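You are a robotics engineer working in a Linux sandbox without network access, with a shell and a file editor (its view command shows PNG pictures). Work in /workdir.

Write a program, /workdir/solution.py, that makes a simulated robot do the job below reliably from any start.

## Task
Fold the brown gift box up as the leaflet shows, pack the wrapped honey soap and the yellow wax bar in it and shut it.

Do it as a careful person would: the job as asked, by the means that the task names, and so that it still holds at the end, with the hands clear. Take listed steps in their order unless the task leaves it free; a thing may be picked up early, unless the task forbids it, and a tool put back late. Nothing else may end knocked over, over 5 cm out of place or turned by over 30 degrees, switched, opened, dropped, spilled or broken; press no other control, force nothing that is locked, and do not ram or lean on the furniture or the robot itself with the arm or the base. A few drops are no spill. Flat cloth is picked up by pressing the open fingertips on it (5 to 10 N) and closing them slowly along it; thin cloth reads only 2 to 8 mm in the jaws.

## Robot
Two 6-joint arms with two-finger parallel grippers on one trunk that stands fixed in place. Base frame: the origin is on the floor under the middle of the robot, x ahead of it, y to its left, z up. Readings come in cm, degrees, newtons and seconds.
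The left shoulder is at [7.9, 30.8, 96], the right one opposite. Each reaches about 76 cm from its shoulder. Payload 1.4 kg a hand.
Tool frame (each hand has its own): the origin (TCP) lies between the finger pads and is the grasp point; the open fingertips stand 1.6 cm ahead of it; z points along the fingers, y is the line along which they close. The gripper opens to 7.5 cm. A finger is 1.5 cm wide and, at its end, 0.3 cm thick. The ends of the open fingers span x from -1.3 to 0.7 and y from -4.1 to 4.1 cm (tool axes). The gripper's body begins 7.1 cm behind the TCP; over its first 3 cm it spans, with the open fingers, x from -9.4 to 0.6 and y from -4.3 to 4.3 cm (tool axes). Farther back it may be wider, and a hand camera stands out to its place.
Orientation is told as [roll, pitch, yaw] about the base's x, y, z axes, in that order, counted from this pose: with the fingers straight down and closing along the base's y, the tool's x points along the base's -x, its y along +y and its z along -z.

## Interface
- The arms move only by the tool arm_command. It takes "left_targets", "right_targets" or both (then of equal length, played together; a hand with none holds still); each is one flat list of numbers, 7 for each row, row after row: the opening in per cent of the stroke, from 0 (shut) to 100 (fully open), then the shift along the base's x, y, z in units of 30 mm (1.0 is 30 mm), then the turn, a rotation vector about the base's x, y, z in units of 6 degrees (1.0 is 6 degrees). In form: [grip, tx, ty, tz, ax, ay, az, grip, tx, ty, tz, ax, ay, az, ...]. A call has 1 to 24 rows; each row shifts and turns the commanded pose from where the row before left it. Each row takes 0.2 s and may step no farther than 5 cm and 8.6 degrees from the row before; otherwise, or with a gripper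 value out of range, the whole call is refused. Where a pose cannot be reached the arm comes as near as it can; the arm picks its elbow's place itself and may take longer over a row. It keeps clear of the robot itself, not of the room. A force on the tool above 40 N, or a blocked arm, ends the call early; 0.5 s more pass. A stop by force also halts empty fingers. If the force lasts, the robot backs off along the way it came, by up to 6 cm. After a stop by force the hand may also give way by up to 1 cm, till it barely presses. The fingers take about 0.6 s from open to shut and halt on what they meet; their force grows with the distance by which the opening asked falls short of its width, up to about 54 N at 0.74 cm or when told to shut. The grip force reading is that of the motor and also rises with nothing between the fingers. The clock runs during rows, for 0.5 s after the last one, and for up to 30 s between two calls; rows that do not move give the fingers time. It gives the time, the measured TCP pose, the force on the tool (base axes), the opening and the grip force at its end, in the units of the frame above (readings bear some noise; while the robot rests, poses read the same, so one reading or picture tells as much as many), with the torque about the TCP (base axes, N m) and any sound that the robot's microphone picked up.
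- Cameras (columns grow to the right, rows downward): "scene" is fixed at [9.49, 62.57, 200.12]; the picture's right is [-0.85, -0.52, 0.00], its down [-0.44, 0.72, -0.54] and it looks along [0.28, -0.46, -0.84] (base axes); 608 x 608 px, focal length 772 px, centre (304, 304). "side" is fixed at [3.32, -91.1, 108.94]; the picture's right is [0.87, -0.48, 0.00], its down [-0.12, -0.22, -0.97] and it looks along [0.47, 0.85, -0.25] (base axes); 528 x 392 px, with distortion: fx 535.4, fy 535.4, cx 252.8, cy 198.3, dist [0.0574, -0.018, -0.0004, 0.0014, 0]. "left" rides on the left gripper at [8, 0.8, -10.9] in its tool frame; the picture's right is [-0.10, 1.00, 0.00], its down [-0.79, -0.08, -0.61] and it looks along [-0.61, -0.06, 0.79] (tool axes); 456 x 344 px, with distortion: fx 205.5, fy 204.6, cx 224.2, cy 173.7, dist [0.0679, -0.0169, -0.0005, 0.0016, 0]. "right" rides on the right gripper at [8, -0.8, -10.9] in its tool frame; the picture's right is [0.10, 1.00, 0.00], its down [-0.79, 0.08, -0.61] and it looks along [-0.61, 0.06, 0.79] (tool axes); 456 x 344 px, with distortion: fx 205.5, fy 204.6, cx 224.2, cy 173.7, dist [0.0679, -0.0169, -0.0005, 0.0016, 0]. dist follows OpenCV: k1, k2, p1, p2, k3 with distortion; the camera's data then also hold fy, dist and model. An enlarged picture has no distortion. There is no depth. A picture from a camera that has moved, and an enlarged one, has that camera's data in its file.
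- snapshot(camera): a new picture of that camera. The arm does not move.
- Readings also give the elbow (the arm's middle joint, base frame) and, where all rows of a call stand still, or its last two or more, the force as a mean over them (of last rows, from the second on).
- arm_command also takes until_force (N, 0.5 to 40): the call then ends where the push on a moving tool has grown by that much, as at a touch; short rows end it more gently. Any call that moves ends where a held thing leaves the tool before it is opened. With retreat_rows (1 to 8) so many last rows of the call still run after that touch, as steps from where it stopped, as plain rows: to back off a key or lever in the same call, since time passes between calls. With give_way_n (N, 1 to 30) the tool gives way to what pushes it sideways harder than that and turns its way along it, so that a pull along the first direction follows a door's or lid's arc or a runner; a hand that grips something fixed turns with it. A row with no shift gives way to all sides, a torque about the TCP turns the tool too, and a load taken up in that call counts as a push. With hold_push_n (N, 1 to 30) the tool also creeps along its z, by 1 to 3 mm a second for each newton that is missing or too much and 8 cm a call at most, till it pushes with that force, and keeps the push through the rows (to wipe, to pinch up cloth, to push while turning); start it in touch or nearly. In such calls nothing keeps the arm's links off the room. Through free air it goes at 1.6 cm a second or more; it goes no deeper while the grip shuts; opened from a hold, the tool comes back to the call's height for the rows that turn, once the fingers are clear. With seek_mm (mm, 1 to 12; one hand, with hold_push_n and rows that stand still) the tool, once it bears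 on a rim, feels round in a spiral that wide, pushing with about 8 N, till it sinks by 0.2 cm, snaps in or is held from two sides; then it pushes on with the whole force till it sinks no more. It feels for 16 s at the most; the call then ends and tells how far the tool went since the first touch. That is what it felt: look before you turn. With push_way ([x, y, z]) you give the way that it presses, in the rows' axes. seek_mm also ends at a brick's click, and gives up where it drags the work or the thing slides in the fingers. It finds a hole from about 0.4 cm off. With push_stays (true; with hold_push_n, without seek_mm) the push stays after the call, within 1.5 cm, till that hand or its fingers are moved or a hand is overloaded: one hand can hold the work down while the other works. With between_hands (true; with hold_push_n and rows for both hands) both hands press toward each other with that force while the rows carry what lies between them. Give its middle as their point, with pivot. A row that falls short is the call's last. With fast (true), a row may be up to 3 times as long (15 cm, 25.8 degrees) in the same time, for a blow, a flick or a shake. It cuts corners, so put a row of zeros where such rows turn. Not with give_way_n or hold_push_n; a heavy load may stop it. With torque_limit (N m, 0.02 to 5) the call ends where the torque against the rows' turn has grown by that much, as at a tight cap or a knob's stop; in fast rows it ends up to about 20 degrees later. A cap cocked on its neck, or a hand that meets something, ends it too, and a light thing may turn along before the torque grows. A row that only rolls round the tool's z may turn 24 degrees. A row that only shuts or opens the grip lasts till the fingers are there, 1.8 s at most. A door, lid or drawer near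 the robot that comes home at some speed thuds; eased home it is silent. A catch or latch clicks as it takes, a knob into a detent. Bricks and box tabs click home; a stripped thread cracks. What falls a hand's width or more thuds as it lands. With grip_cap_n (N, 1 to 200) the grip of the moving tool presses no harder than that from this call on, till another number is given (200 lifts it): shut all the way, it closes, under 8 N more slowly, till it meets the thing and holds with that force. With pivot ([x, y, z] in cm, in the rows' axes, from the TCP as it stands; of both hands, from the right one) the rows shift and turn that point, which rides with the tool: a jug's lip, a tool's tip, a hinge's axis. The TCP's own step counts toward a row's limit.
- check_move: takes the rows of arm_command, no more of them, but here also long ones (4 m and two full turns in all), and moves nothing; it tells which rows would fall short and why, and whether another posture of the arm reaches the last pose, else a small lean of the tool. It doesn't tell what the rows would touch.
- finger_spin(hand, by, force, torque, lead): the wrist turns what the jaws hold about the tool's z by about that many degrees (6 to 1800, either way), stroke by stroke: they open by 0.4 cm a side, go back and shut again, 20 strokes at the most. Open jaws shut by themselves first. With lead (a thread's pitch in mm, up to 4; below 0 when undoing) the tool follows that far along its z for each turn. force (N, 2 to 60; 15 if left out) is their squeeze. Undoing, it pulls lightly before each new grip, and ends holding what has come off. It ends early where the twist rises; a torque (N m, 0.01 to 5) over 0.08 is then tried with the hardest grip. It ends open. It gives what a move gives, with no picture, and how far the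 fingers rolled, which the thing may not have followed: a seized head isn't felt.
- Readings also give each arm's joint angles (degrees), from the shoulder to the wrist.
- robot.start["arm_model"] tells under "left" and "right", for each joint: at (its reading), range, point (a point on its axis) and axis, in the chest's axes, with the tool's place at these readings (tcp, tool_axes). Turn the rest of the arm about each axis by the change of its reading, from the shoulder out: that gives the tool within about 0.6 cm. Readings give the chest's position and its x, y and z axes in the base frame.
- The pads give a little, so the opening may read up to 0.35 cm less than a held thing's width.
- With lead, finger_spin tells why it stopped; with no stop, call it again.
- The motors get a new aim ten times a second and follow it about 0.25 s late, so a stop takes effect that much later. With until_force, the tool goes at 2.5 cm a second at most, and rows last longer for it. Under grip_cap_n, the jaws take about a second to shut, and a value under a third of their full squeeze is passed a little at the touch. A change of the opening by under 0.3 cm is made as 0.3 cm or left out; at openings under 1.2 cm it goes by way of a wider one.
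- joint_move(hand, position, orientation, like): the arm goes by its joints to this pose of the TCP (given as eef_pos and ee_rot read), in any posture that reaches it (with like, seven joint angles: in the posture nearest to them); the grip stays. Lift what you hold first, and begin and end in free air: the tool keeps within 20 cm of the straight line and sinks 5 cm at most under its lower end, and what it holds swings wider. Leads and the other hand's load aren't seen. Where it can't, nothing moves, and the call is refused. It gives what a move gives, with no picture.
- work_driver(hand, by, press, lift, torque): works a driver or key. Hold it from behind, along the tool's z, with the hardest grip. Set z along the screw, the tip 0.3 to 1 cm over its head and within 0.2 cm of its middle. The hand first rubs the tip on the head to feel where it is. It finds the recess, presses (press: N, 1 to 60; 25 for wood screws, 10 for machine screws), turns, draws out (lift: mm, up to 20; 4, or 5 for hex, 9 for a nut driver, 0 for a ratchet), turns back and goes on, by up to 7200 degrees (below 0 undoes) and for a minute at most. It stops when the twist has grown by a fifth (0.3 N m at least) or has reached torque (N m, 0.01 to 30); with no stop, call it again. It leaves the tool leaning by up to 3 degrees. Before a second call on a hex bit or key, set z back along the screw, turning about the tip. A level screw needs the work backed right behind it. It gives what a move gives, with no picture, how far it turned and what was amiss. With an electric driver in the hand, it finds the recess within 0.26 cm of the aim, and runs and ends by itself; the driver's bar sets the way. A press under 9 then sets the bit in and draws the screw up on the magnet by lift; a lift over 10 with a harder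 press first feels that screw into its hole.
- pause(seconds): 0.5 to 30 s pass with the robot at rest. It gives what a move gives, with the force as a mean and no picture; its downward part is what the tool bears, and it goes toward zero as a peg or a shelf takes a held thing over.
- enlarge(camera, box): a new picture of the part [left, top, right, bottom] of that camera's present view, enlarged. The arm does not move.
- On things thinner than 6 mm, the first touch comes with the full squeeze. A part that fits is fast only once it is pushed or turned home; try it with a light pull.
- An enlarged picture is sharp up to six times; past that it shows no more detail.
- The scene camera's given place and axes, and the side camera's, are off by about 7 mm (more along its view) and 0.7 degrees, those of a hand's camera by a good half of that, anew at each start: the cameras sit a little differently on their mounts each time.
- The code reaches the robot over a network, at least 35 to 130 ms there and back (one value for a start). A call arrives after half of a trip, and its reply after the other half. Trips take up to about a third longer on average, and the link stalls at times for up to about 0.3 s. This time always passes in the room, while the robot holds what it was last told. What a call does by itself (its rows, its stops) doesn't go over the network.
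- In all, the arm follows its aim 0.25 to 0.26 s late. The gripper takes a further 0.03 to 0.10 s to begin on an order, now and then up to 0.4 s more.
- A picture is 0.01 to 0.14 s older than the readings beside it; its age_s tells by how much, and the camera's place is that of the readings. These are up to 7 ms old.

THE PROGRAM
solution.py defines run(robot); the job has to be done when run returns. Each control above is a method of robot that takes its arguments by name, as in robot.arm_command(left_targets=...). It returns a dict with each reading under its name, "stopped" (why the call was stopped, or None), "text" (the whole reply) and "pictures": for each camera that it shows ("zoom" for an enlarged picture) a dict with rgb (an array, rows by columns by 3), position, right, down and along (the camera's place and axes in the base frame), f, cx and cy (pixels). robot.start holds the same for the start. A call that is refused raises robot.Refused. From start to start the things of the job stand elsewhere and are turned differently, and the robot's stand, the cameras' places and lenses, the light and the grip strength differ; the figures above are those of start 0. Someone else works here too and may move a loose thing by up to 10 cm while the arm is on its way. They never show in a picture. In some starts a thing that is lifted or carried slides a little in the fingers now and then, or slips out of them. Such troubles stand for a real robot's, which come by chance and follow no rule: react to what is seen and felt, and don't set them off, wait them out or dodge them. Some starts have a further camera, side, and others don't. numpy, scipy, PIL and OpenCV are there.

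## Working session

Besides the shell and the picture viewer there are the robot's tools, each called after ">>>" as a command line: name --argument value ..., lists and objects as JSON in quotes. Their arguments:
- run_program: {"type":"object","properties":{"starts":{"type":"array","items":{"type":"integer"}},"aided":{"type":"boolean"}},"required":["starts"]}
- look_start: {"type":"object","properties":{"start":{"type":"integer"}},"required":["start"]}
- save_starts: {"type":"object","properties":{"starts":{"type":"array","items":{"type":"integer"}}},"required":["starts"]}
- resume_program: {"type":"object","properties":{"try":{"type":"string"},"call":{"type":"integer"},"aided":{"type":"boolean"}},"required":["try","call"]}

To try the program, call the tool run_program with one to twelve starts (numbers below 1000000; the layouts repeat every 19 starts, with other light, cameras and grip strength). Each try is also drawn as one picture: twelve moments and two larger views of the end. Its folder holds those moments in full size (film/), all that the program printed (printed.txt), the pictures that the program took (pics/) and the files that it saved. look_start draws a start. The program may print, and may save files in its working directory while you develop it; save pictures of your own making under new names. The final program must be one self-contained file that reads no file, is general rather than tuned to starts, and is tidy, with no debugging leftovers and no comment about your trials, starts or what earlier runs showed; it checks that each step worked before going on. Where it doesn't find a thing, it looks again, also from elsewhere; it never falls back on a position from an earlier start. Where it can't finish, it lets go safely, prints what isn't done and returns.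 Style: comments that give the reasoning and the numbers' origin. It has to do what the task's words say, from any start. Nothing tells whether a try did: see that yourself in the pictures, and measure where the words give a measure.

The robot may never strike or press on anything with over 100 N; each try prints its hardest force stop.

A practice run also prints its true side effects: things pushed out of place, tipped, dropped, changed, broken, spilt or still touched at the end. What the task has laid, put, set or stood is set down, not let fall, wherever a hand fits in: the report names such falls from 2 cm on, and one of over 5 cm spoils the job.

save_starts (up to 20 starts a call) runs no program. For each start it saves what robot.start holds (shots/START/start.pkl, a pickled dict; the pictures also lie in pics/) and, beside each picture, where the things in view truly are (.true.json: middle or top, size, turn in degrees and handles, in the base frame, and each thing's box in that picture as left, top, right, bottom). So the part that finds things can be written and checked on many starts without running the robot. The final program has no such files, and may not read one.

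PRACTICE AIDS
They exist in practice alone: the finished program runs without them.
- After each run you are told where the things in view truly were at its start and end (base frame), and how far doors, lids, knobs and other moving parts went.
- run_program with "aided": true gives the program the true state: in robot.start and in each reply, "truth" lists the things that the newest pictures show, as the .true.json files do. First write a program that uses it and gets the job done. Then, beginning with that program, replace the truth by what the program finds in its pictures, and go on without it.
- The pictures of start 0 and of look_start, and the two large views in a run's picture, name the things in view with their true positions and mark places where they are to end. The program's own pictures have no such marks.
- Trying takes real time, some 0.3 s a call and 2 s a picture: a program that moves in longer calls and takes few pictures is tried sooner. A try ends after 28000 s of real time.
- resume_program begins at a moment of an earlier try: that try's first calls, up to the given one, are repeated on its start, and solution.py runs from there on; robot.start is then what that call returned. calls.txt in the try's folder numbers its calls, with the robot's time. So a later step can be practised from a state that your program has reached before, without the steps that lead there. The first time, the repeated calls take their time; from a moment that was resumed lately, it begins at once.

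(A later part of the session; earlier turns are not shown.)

View /workdir/pics/leaf4.png

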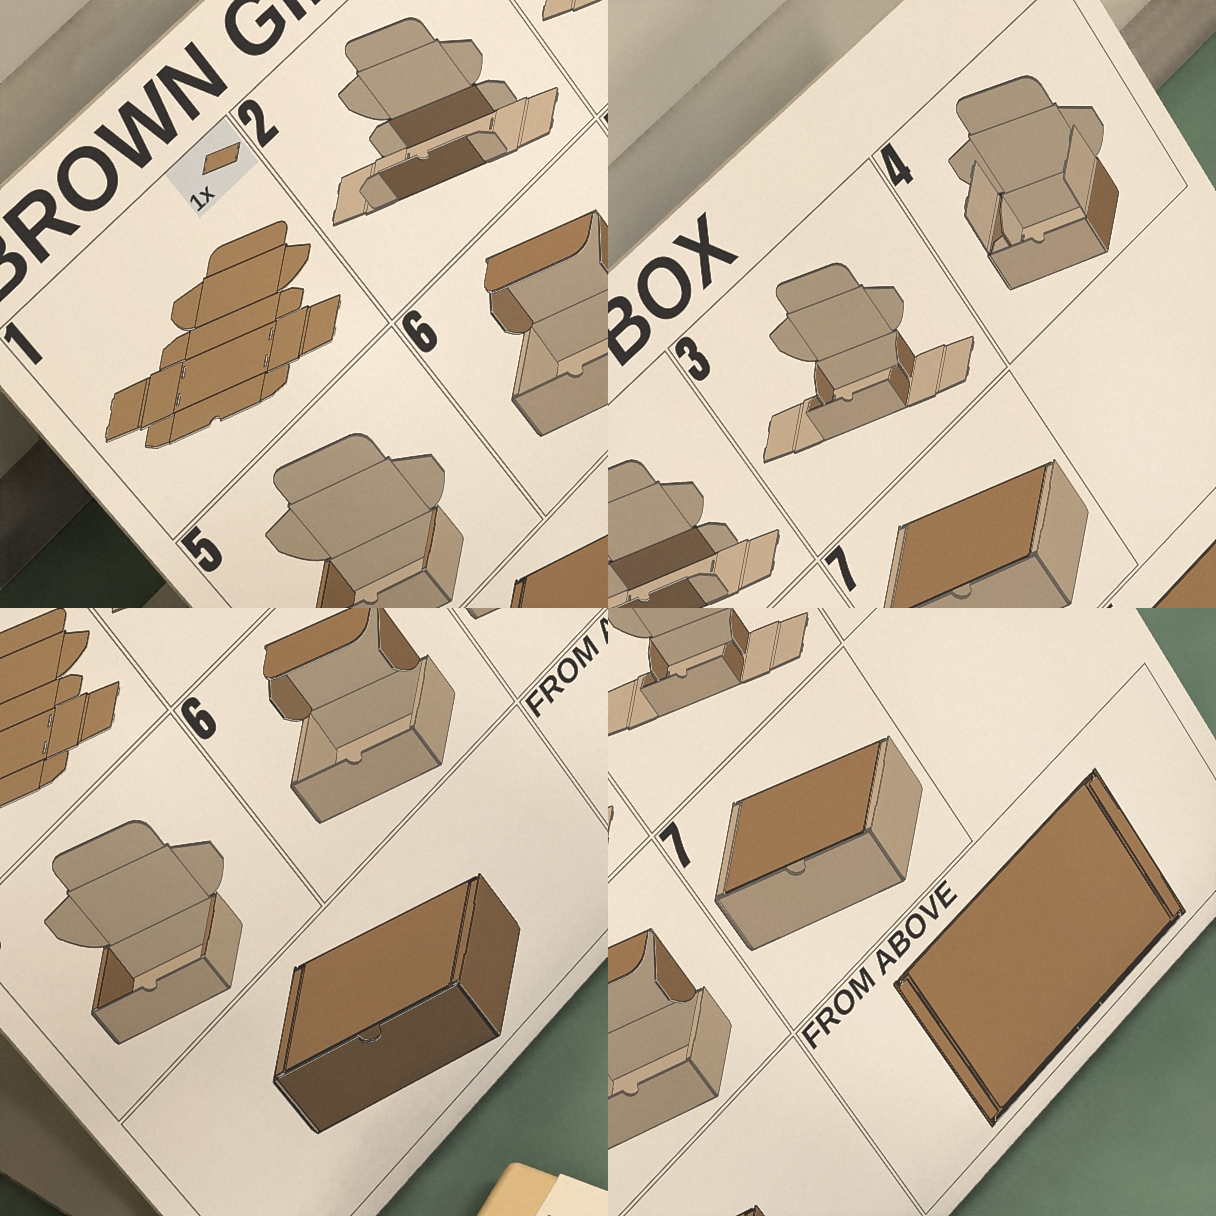

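View /workdir/pics/scenes0.png

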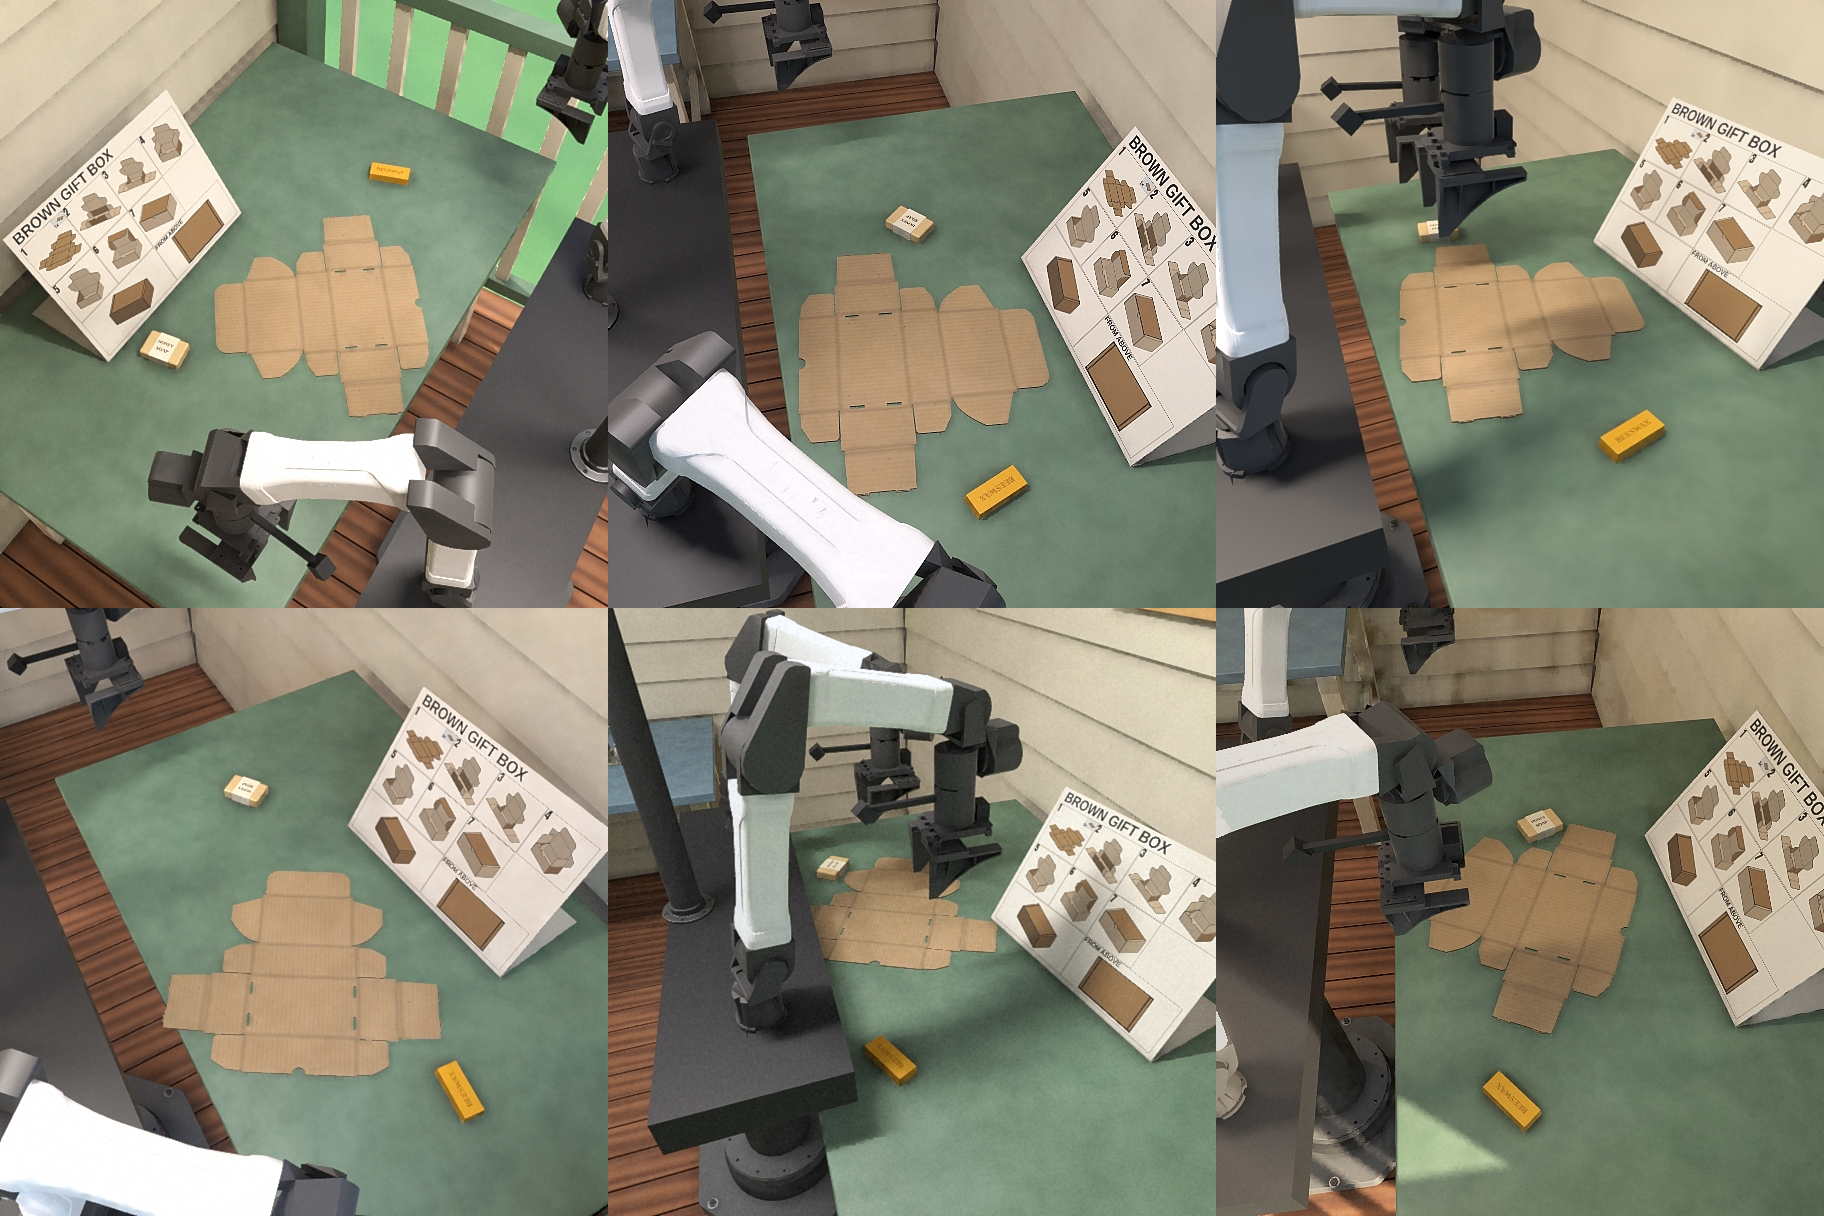

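View /workdir/pics/scenes1.png

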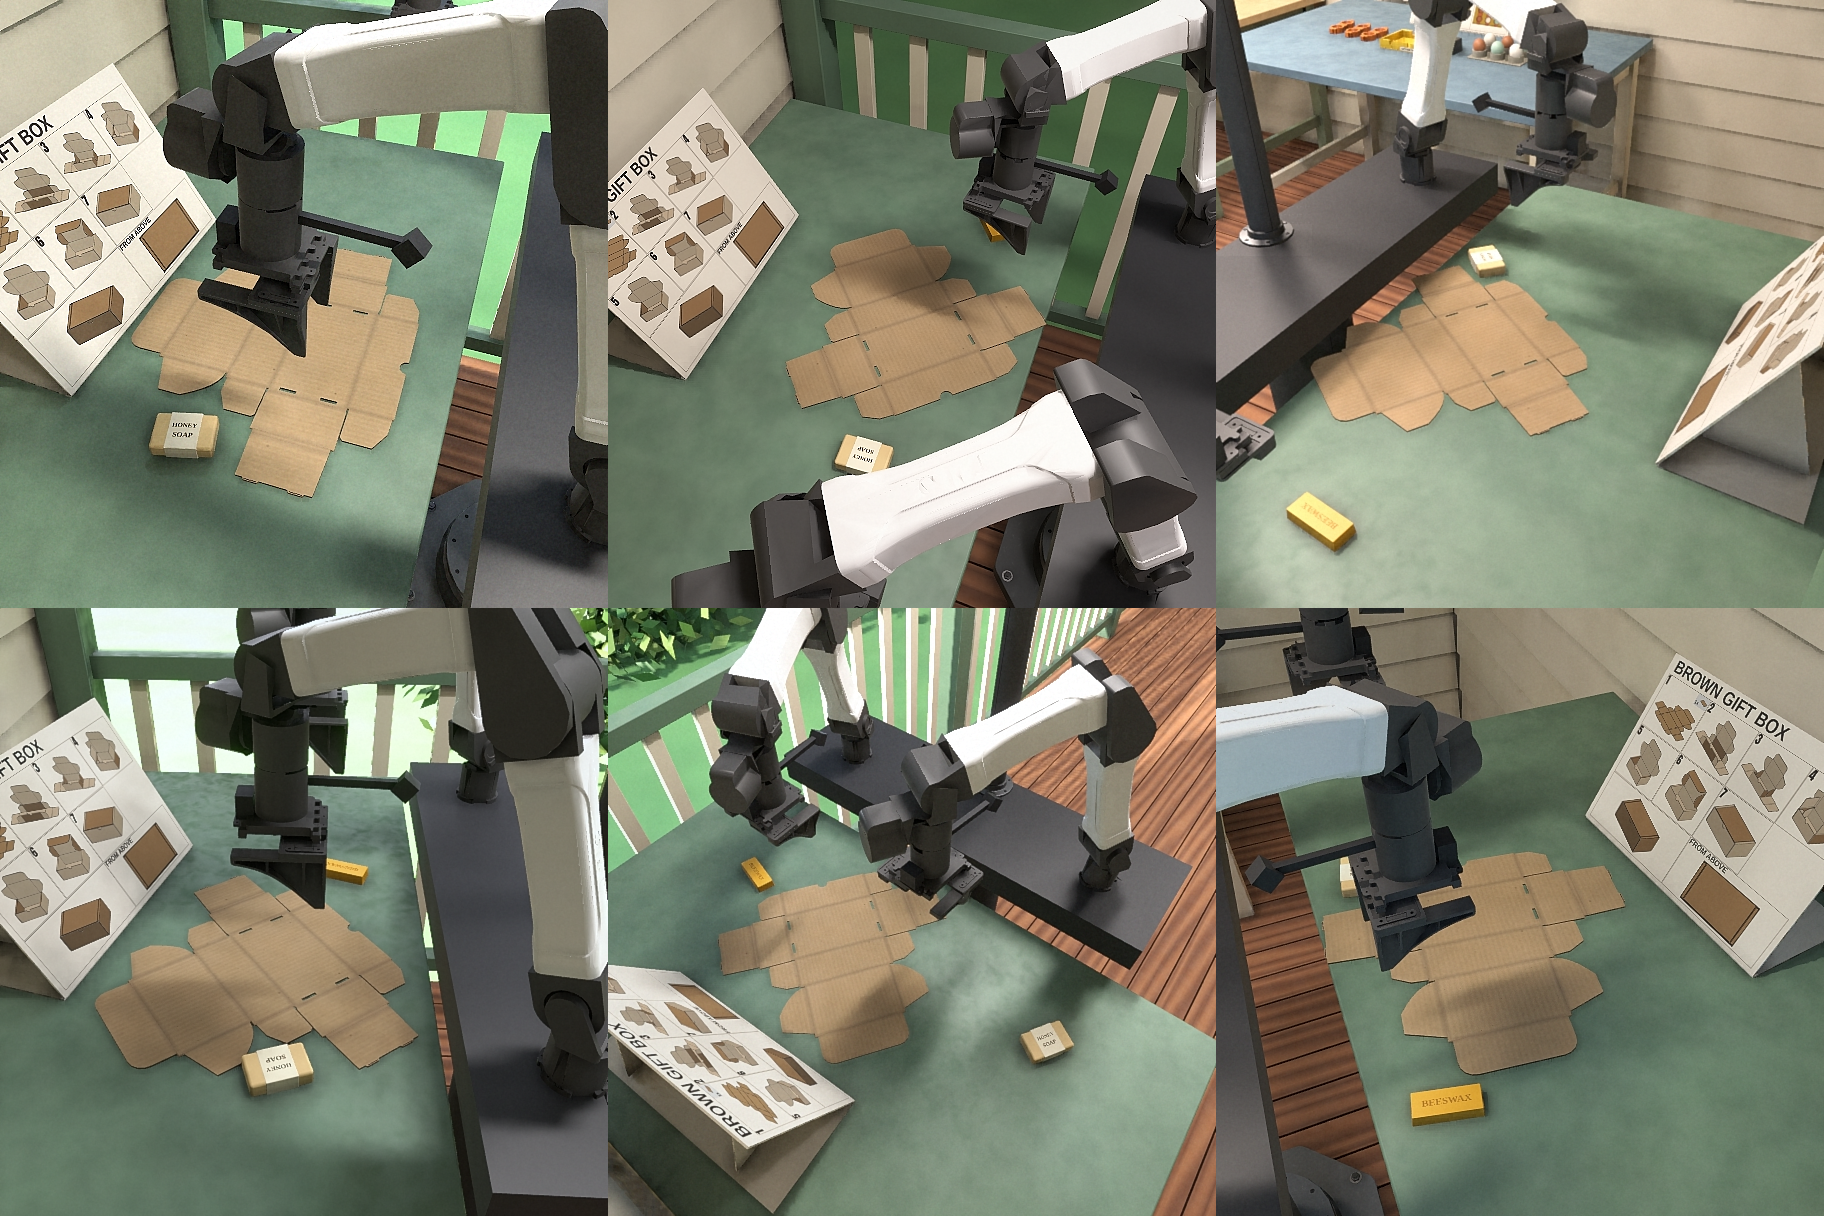

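View /workdir/pics/scenes2.png

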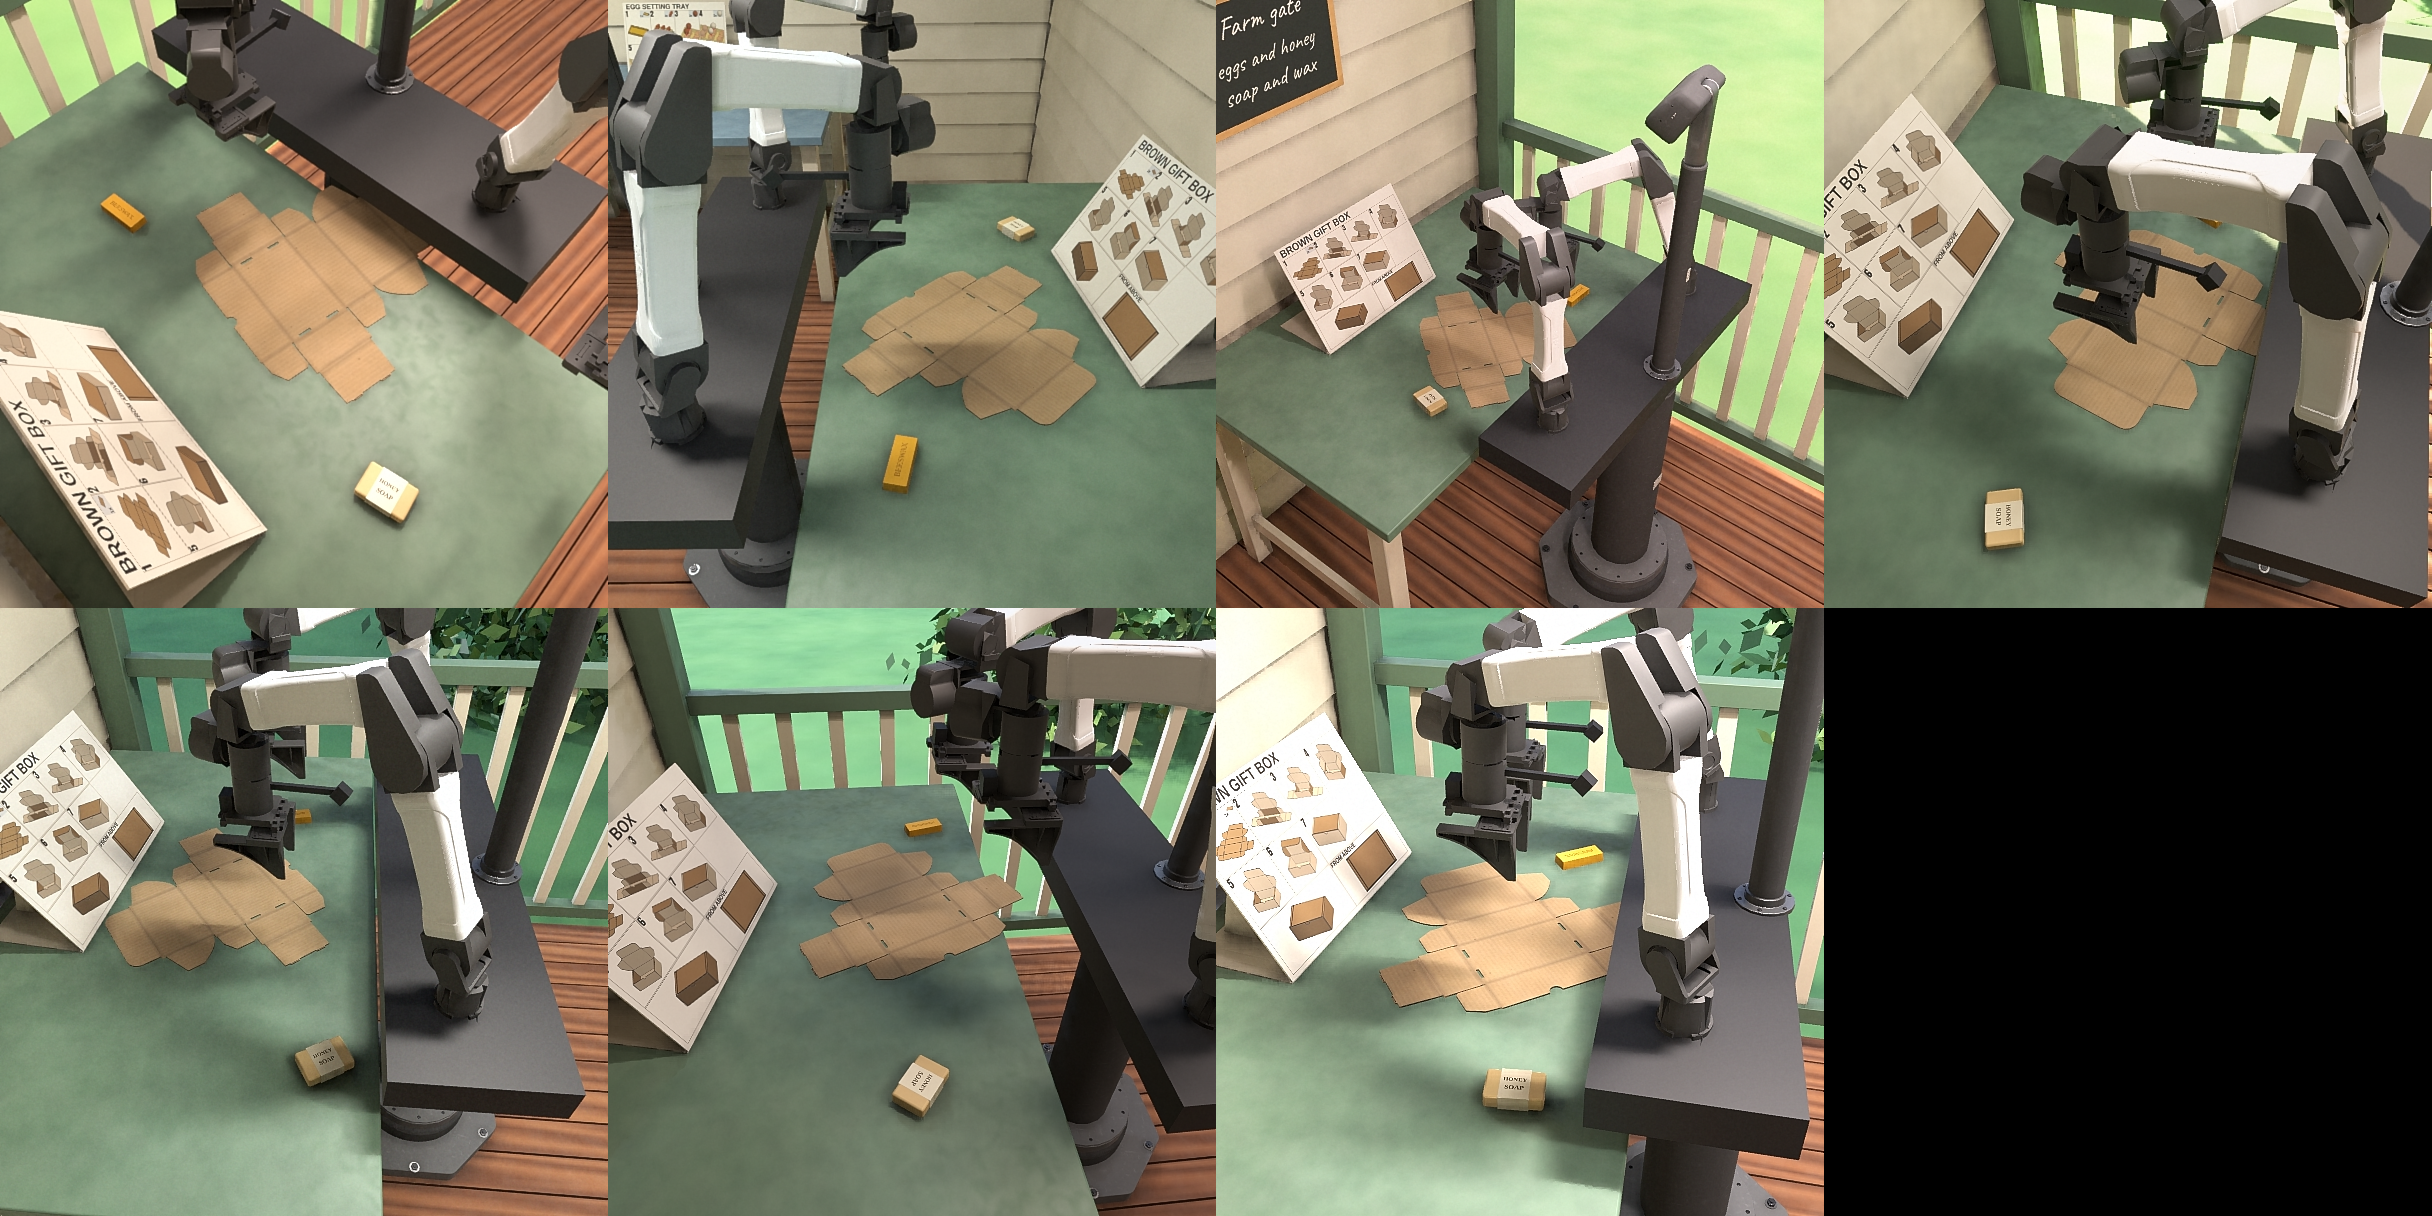

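```bash
cd /workdir; python3 -m pip list 2>/dev/null | head -40; cat > solution.py <<'EOF'
import numpy as np, pickle, time
from PIL import Image
def run(robot):
    out={}
    def z(cam, box, name):
        r = robot.enlarge(camera=cam, box=box)
        p = r['pictures']['zoom']
        out[name]=p
    for i,x in enumerate([205,315]):
        for j,y in enumerate([205,305]):
            z('scene',[x,y,x+120,y+120],'b%d%d'%(i,j))
    z('side',[160,20,370,200],'grip_r')
    z('side',[60,40,160,140],'grip_l')
    t=time.time()
    r=robot.arm_command(left_targets=[100,0,0,0.3,0,0,0]*2)
    print(time.time()-t, list(r), list(r.get('pictures',{})), r['text'])
    r=robot.check_move(left_targets=[100,10,-10,-6,0,0,0])
    print(r['text'])
    r=robot.check_move(left_targets=[100,20,-10,-6,0,0,0])
    print(r['text'], list(r))
    r=robot.pause(seconds=0.5)
    print(r['text'], list(r))
    r=robot.snapshot(camera='left')
    print(r['text'], list(r))
    print([m for m in dir(robot) if not m.startswith('_')])
    pickle.dump(out,open('zooms.pkl','wb'))
EOF
```

```text
(no output)
```

>>> run_program --starts '[0]' --aided true

```text
start 0: the program ran to its end; ended at 4 s after 11 calls; force stops 0; side effects: none; picture: runs/003_start0/film.png
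truly, at the start (base frame, cm): brown gift box middle [43.5, -10.7, 74.1], turned -52.0 degrees; wrapped honey soap middle [69.2, 17.1, 75.0], turned -170.0 degrees; brown gift box inside top [43.8, -10.4, 74.3], turned -52.0 degrees; yellow wax bar middle [55.1, -43.3, 74.8], turned -160.0 degrees; brown gift box left inner wall middle [31.7, 4.7, 74.1], turned to 0.0 degrees (shut 90.0, open 0.0); brown gift box right front ear middle [43.8, -24.8, 74.1], turned to -0.0 degrees (shut 90.0, open 0.0); brown gift box left wall top middle [33.8, 2.0, 74.1], turned to 0.0 degrees (shut 90.0, open 0.0); brown gift box left lid wing middle [50.6, 8.0, 74.1], turned to 0.0 degrees (shut 90.0, open 0.0)
truly, at the end (base frame, cm): brown gift box middle [43.5, -10.7, 74.1], turned -52.0 degrees; wrapped honey soap middle [69.2, 17.1, 75.0], turned -170.0 degrees; brown gift box inside top [43.8, -10.4, 74.3], turned -52.0 degrees; yellow wax bar middle [55.1, -43.3, 74.8], turned -160.0 degrees; brown gift box left inner wall middle [31.7, 4.7, 74.1], turned to 0.0 degrees (shut 90.0, open 0.0); brown gift box right front ear middle [43.8, -24.8, 74.1], turned to -0.0 degrees (shut 90.0, open 0.0)
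truly, parts that move: brown gift box left inner wall turns from 90 (shut) to 0 (open) degrees: 0 at the start, 0 to 0 on the way, 0 at the end; brown gift box right front ear turns from 90 (shut) to 0 (open) degrees: -0 at the start, -0 to -0 on the way, -0 at the end; brown gift box left wall top turns from 90 (shut) to 0 (open) degrees: 0 at the start, 0 to 0 on the way, 0 at the end; brown gift box left lid wing turns from 90 (shut) to 0 (open) degrees: 0 at the start, 0 to 0 on the way, 0 at the end
 'chest axes', 'truth', 'pictures'] [] t: 1.9
left_eef_pos: [29.28, 41.34, 96.62]
left_ee_rot: [0.4, 0.3, 0.1]
left_contact_force: [1.4, 0.5, -1.5]
left_torque: [0.01, -0.06, -0.02]
left_gripper_width: 7.5
left_grip_force: 0.1
left_joint angles: [-22.0, 6.1, 0.0, 101.3, 72.7, 90.5, -22.0]
left_elbow: [10.48, 31.8, 122.28]
right_eef_pos: [21.87, -50.49, 100.71]
right_ee_rot: [-0.5, 0.4, -0.4]
right_contact_force: [-0.1, -0.2, 0.5]
right_torque: [0.03, 0.0, -0.04]
right_gripper_width: 7.5
right_grip_force: 0.1
right_joint angles: [-45.0, 3.7, 0.0, 94.7, 81.6, 90.6, -44.6]
right_elbow: [8.6, -32.6, 122.3]
left joints allow a turn about the tool's z of: [100.0, -150.0]
chest position: [0.0, -0.01, 96.0]
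chest axes: [[1.0, 0.0, 0.0], [0.0, 1.0, 0.0], [0.0, 0.0, 1.0]]
left hand would fall short: row 1 (row 1: joint 4 at its end (1 is at the shoulder); short by 10.1 cm and 0.0 degrees; no clear posture reaches the last pose from here; it does with the tool turned by [0.0, -30.0, 0.0] degrees about the base axes)
left hand would fall short: row 1 (row 1: joint 4 at its end (1 is at the shoulder); short by 43.3 cm and 0.0 degrees; no clear posture reaches the last pose from here) ['stopped', 'text', 'left hand would fall short', 'truth', 'pictures']
t: 3.3
left_eef_pos: [29.27, 41.43, 96.61]
left_ee_rot: [0.4, 0.3, 0.2]
left_contact_force: [-0.5, -1.2, -1.4]
left_mean force: [-0.42, -0.45, -0.67]
left_torque: [0.01, 0.01, 0.01]
left_gripper_width: 7.5
left_grip_force: 0.0
left_joint angles: [-22.2, 6.1, 0.0, 101.3, 72.6, 90.5, -22.0]
left_elbow: [10.51, 31.82, 122.21]
right_eef_pos: [21.87, -50.49, 100.71]
right_ee_rot: [-0.5, 0.4, -0.4]
right_contact_force: [0.7, -0.5, 0.5]
right_mean force: [-0.05, 0.02, -0.16]
right_torque: [0.01, -0.02, 0.03]
right_gripper_width: 7.5
right_grip_force: 0.0
right_joint angles: [-45.0, 3.7, 0.0, 94.7, 81.6, 90.6, -44.6]
right_elbow: [8.6, -32.6, 122.3]
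chest position: [0.0, -0.01, 96.0]
chest axes: [[1.0, 0.0, 0.0], [0.0, 1.0, 0.0], [0.0, 0.0, 1.0]] ['stopped', 'text', 't', 'left_eef_pos', 'left_ee_rot', 'left_contact_force', 'left_mean force', 'left_torque', 'left_gripper_width', 'left_grip_force', 'left_joint angles', 'left_elbow', 'right_eef_pos', 'right_ee_rot', 'right_contact_force', 'right_mean force', 'right_torque', 'right_gripper_width', 'right_grip_force', 'right_joint angles', 'right_elbow', 'chest position', 'chest axes', 'truth', 'pictures']
taken ['stopped', 'text', 'taken', 'truth', 'pictures']
['Refused', 'start']
```

```bash
cd /workdir; python3 -c "import scipy,cv2,numpy;print(scipy.__version__,cv2.__version__,numpy.__version__)"; python3 -c "import matplotlib" ; cat > rect.py <<'EOF'
import pickle, numpy as np, cv2
from PIL import Image
Z=pickle.load(open('runs/003_start0/zooms.pkl','rb'))
def proj(p,P):
    d=P-p['position']
    z=d@p['along']
    return np.stack([p['cx']+p['f']*(d@p['right'])/z, p['cy']+p['f']*(d@p['down'])/z],-1)
yaw=np.radians(-52.3); c=np.array([43.5,-10.7])
U=np.array([np.cos(yaw),np.sin(yaw)]);V=np.array([-U[1],U[0]])
S=30
us=np.arange(-25,25,1/S); vs=np.arange(31,-15,-1/S)
uu,vv=np.meshgrid(us,vs)
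P=np.concatenate([c+uu[...,None]*U+vv[...,None]*V, np.full(uu.shape+(1,),74.3)],-1)
out=np.zeros(uu.shape+(3,),np.uint8)
for k in ['b00','b01','b10','b11']:
    p=Z[k]; q=proj(p,P).astype(np.float32)-0.5
    im=cv2.remap(p['rgb'],q[...,0],q[...,1],cv2.INTER_CUBIC)
    m=(q[...,0]>1)&(q[...,0]<606)&(q[...,1]>1)&(q[...,1]<606)
    out[m]=im[m]
Image.fromarray(out).save('pics/rect.png')
Image.fromarray(np.vstack([Z['grip_r']['rgb'],Z['grip_l']['rgb']])).save('pics/grip.png')
EOF
python3 rect.py
```

```text
1.16.1 4.12.0 2.3.5Traceback (most recent call last):
  File "<string>", line 1, in <module>
    import matplotlib
ModuleNotFoundError: No module named 'matplotlib'
```

View /workdir/pics/rect.png

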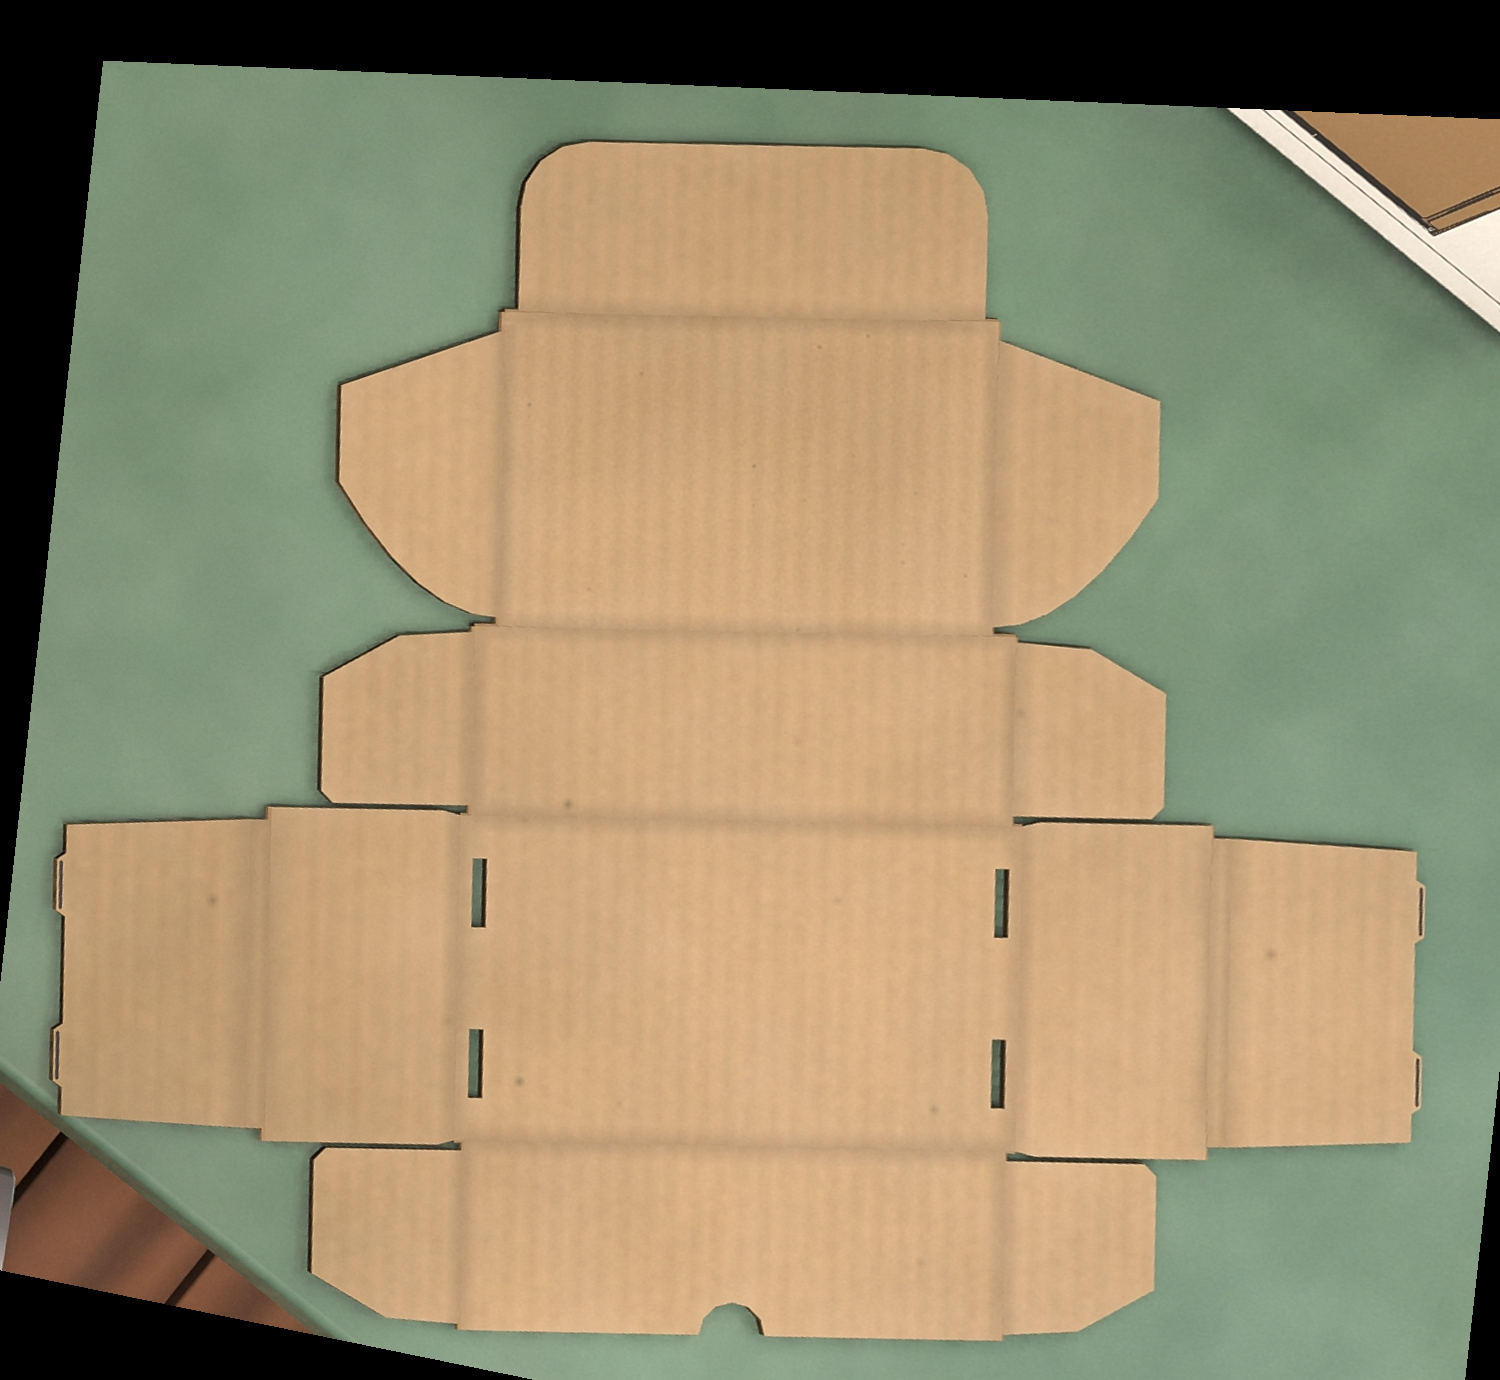

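View /workdir/pics/grip.png

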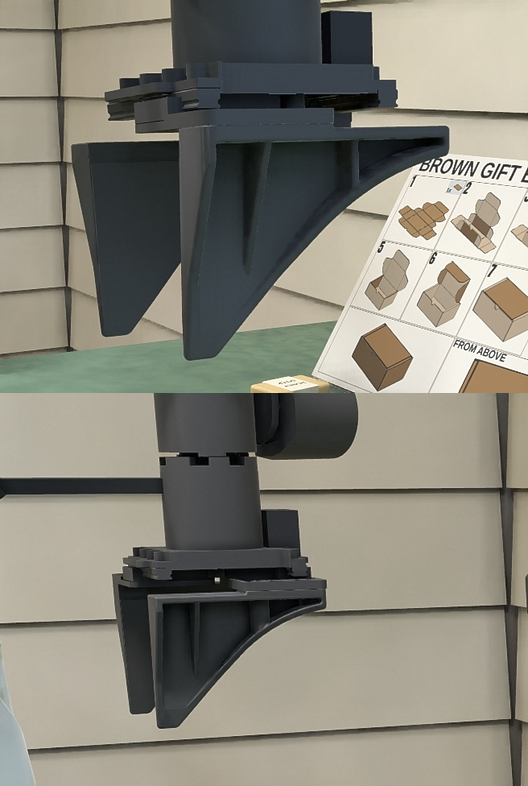

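```bash
cd /workdir; cat > top.py <<'EOF'
import pickle, numpy as np, cv2
from PIL import Image
def proj(p,P):
    d=P-p['position']
    z=d@p['along']
    return np.stack([p['cx']+p['f']*(d@p['right'])/z, p['cy']+p['f']*(d@p['down'])/z],-1)
S=3.4
ys=np.arange(60,-60,-1/S); xs=np.arange(90,5,-1/S)
yy,xx=np.meshgrid(ys,xs)
P=np.stack([xx,yy,np.full(xx.shape,74.0)],-1)
T=[]
for s in range(19):
    p=pickle.load(open(f'shots/{s}/start.pkl','rb'))['pictures']['scene']
    q=proj(p,P).astype(np.float32)-0.5
    im=cv2.remap(p['rgb'],q[...,0],q[...,1],cv2.INTER_LINEAR)
    for x in range(10,90,10):
        r=int((90-x)*S); im[r,::3]=255; cv2.putText(im,str(x),(0,r),0,0.35,(255,255,0),1)
    for y in range(-40,41,20): im[::3,int((60-y)*S)]=255
    cv2.putText(im,str(s),(370,20),0,0.7,(255,0,0),2)
    T.append(im)
T.append(T[0]*0)
Image.fromarray(np.vstack([np.hstack(T[i:i+4]) for i in range(0,20,4)])).save('pics/top.png')
EOF
python3 top.py
```

```text
(no output)
```

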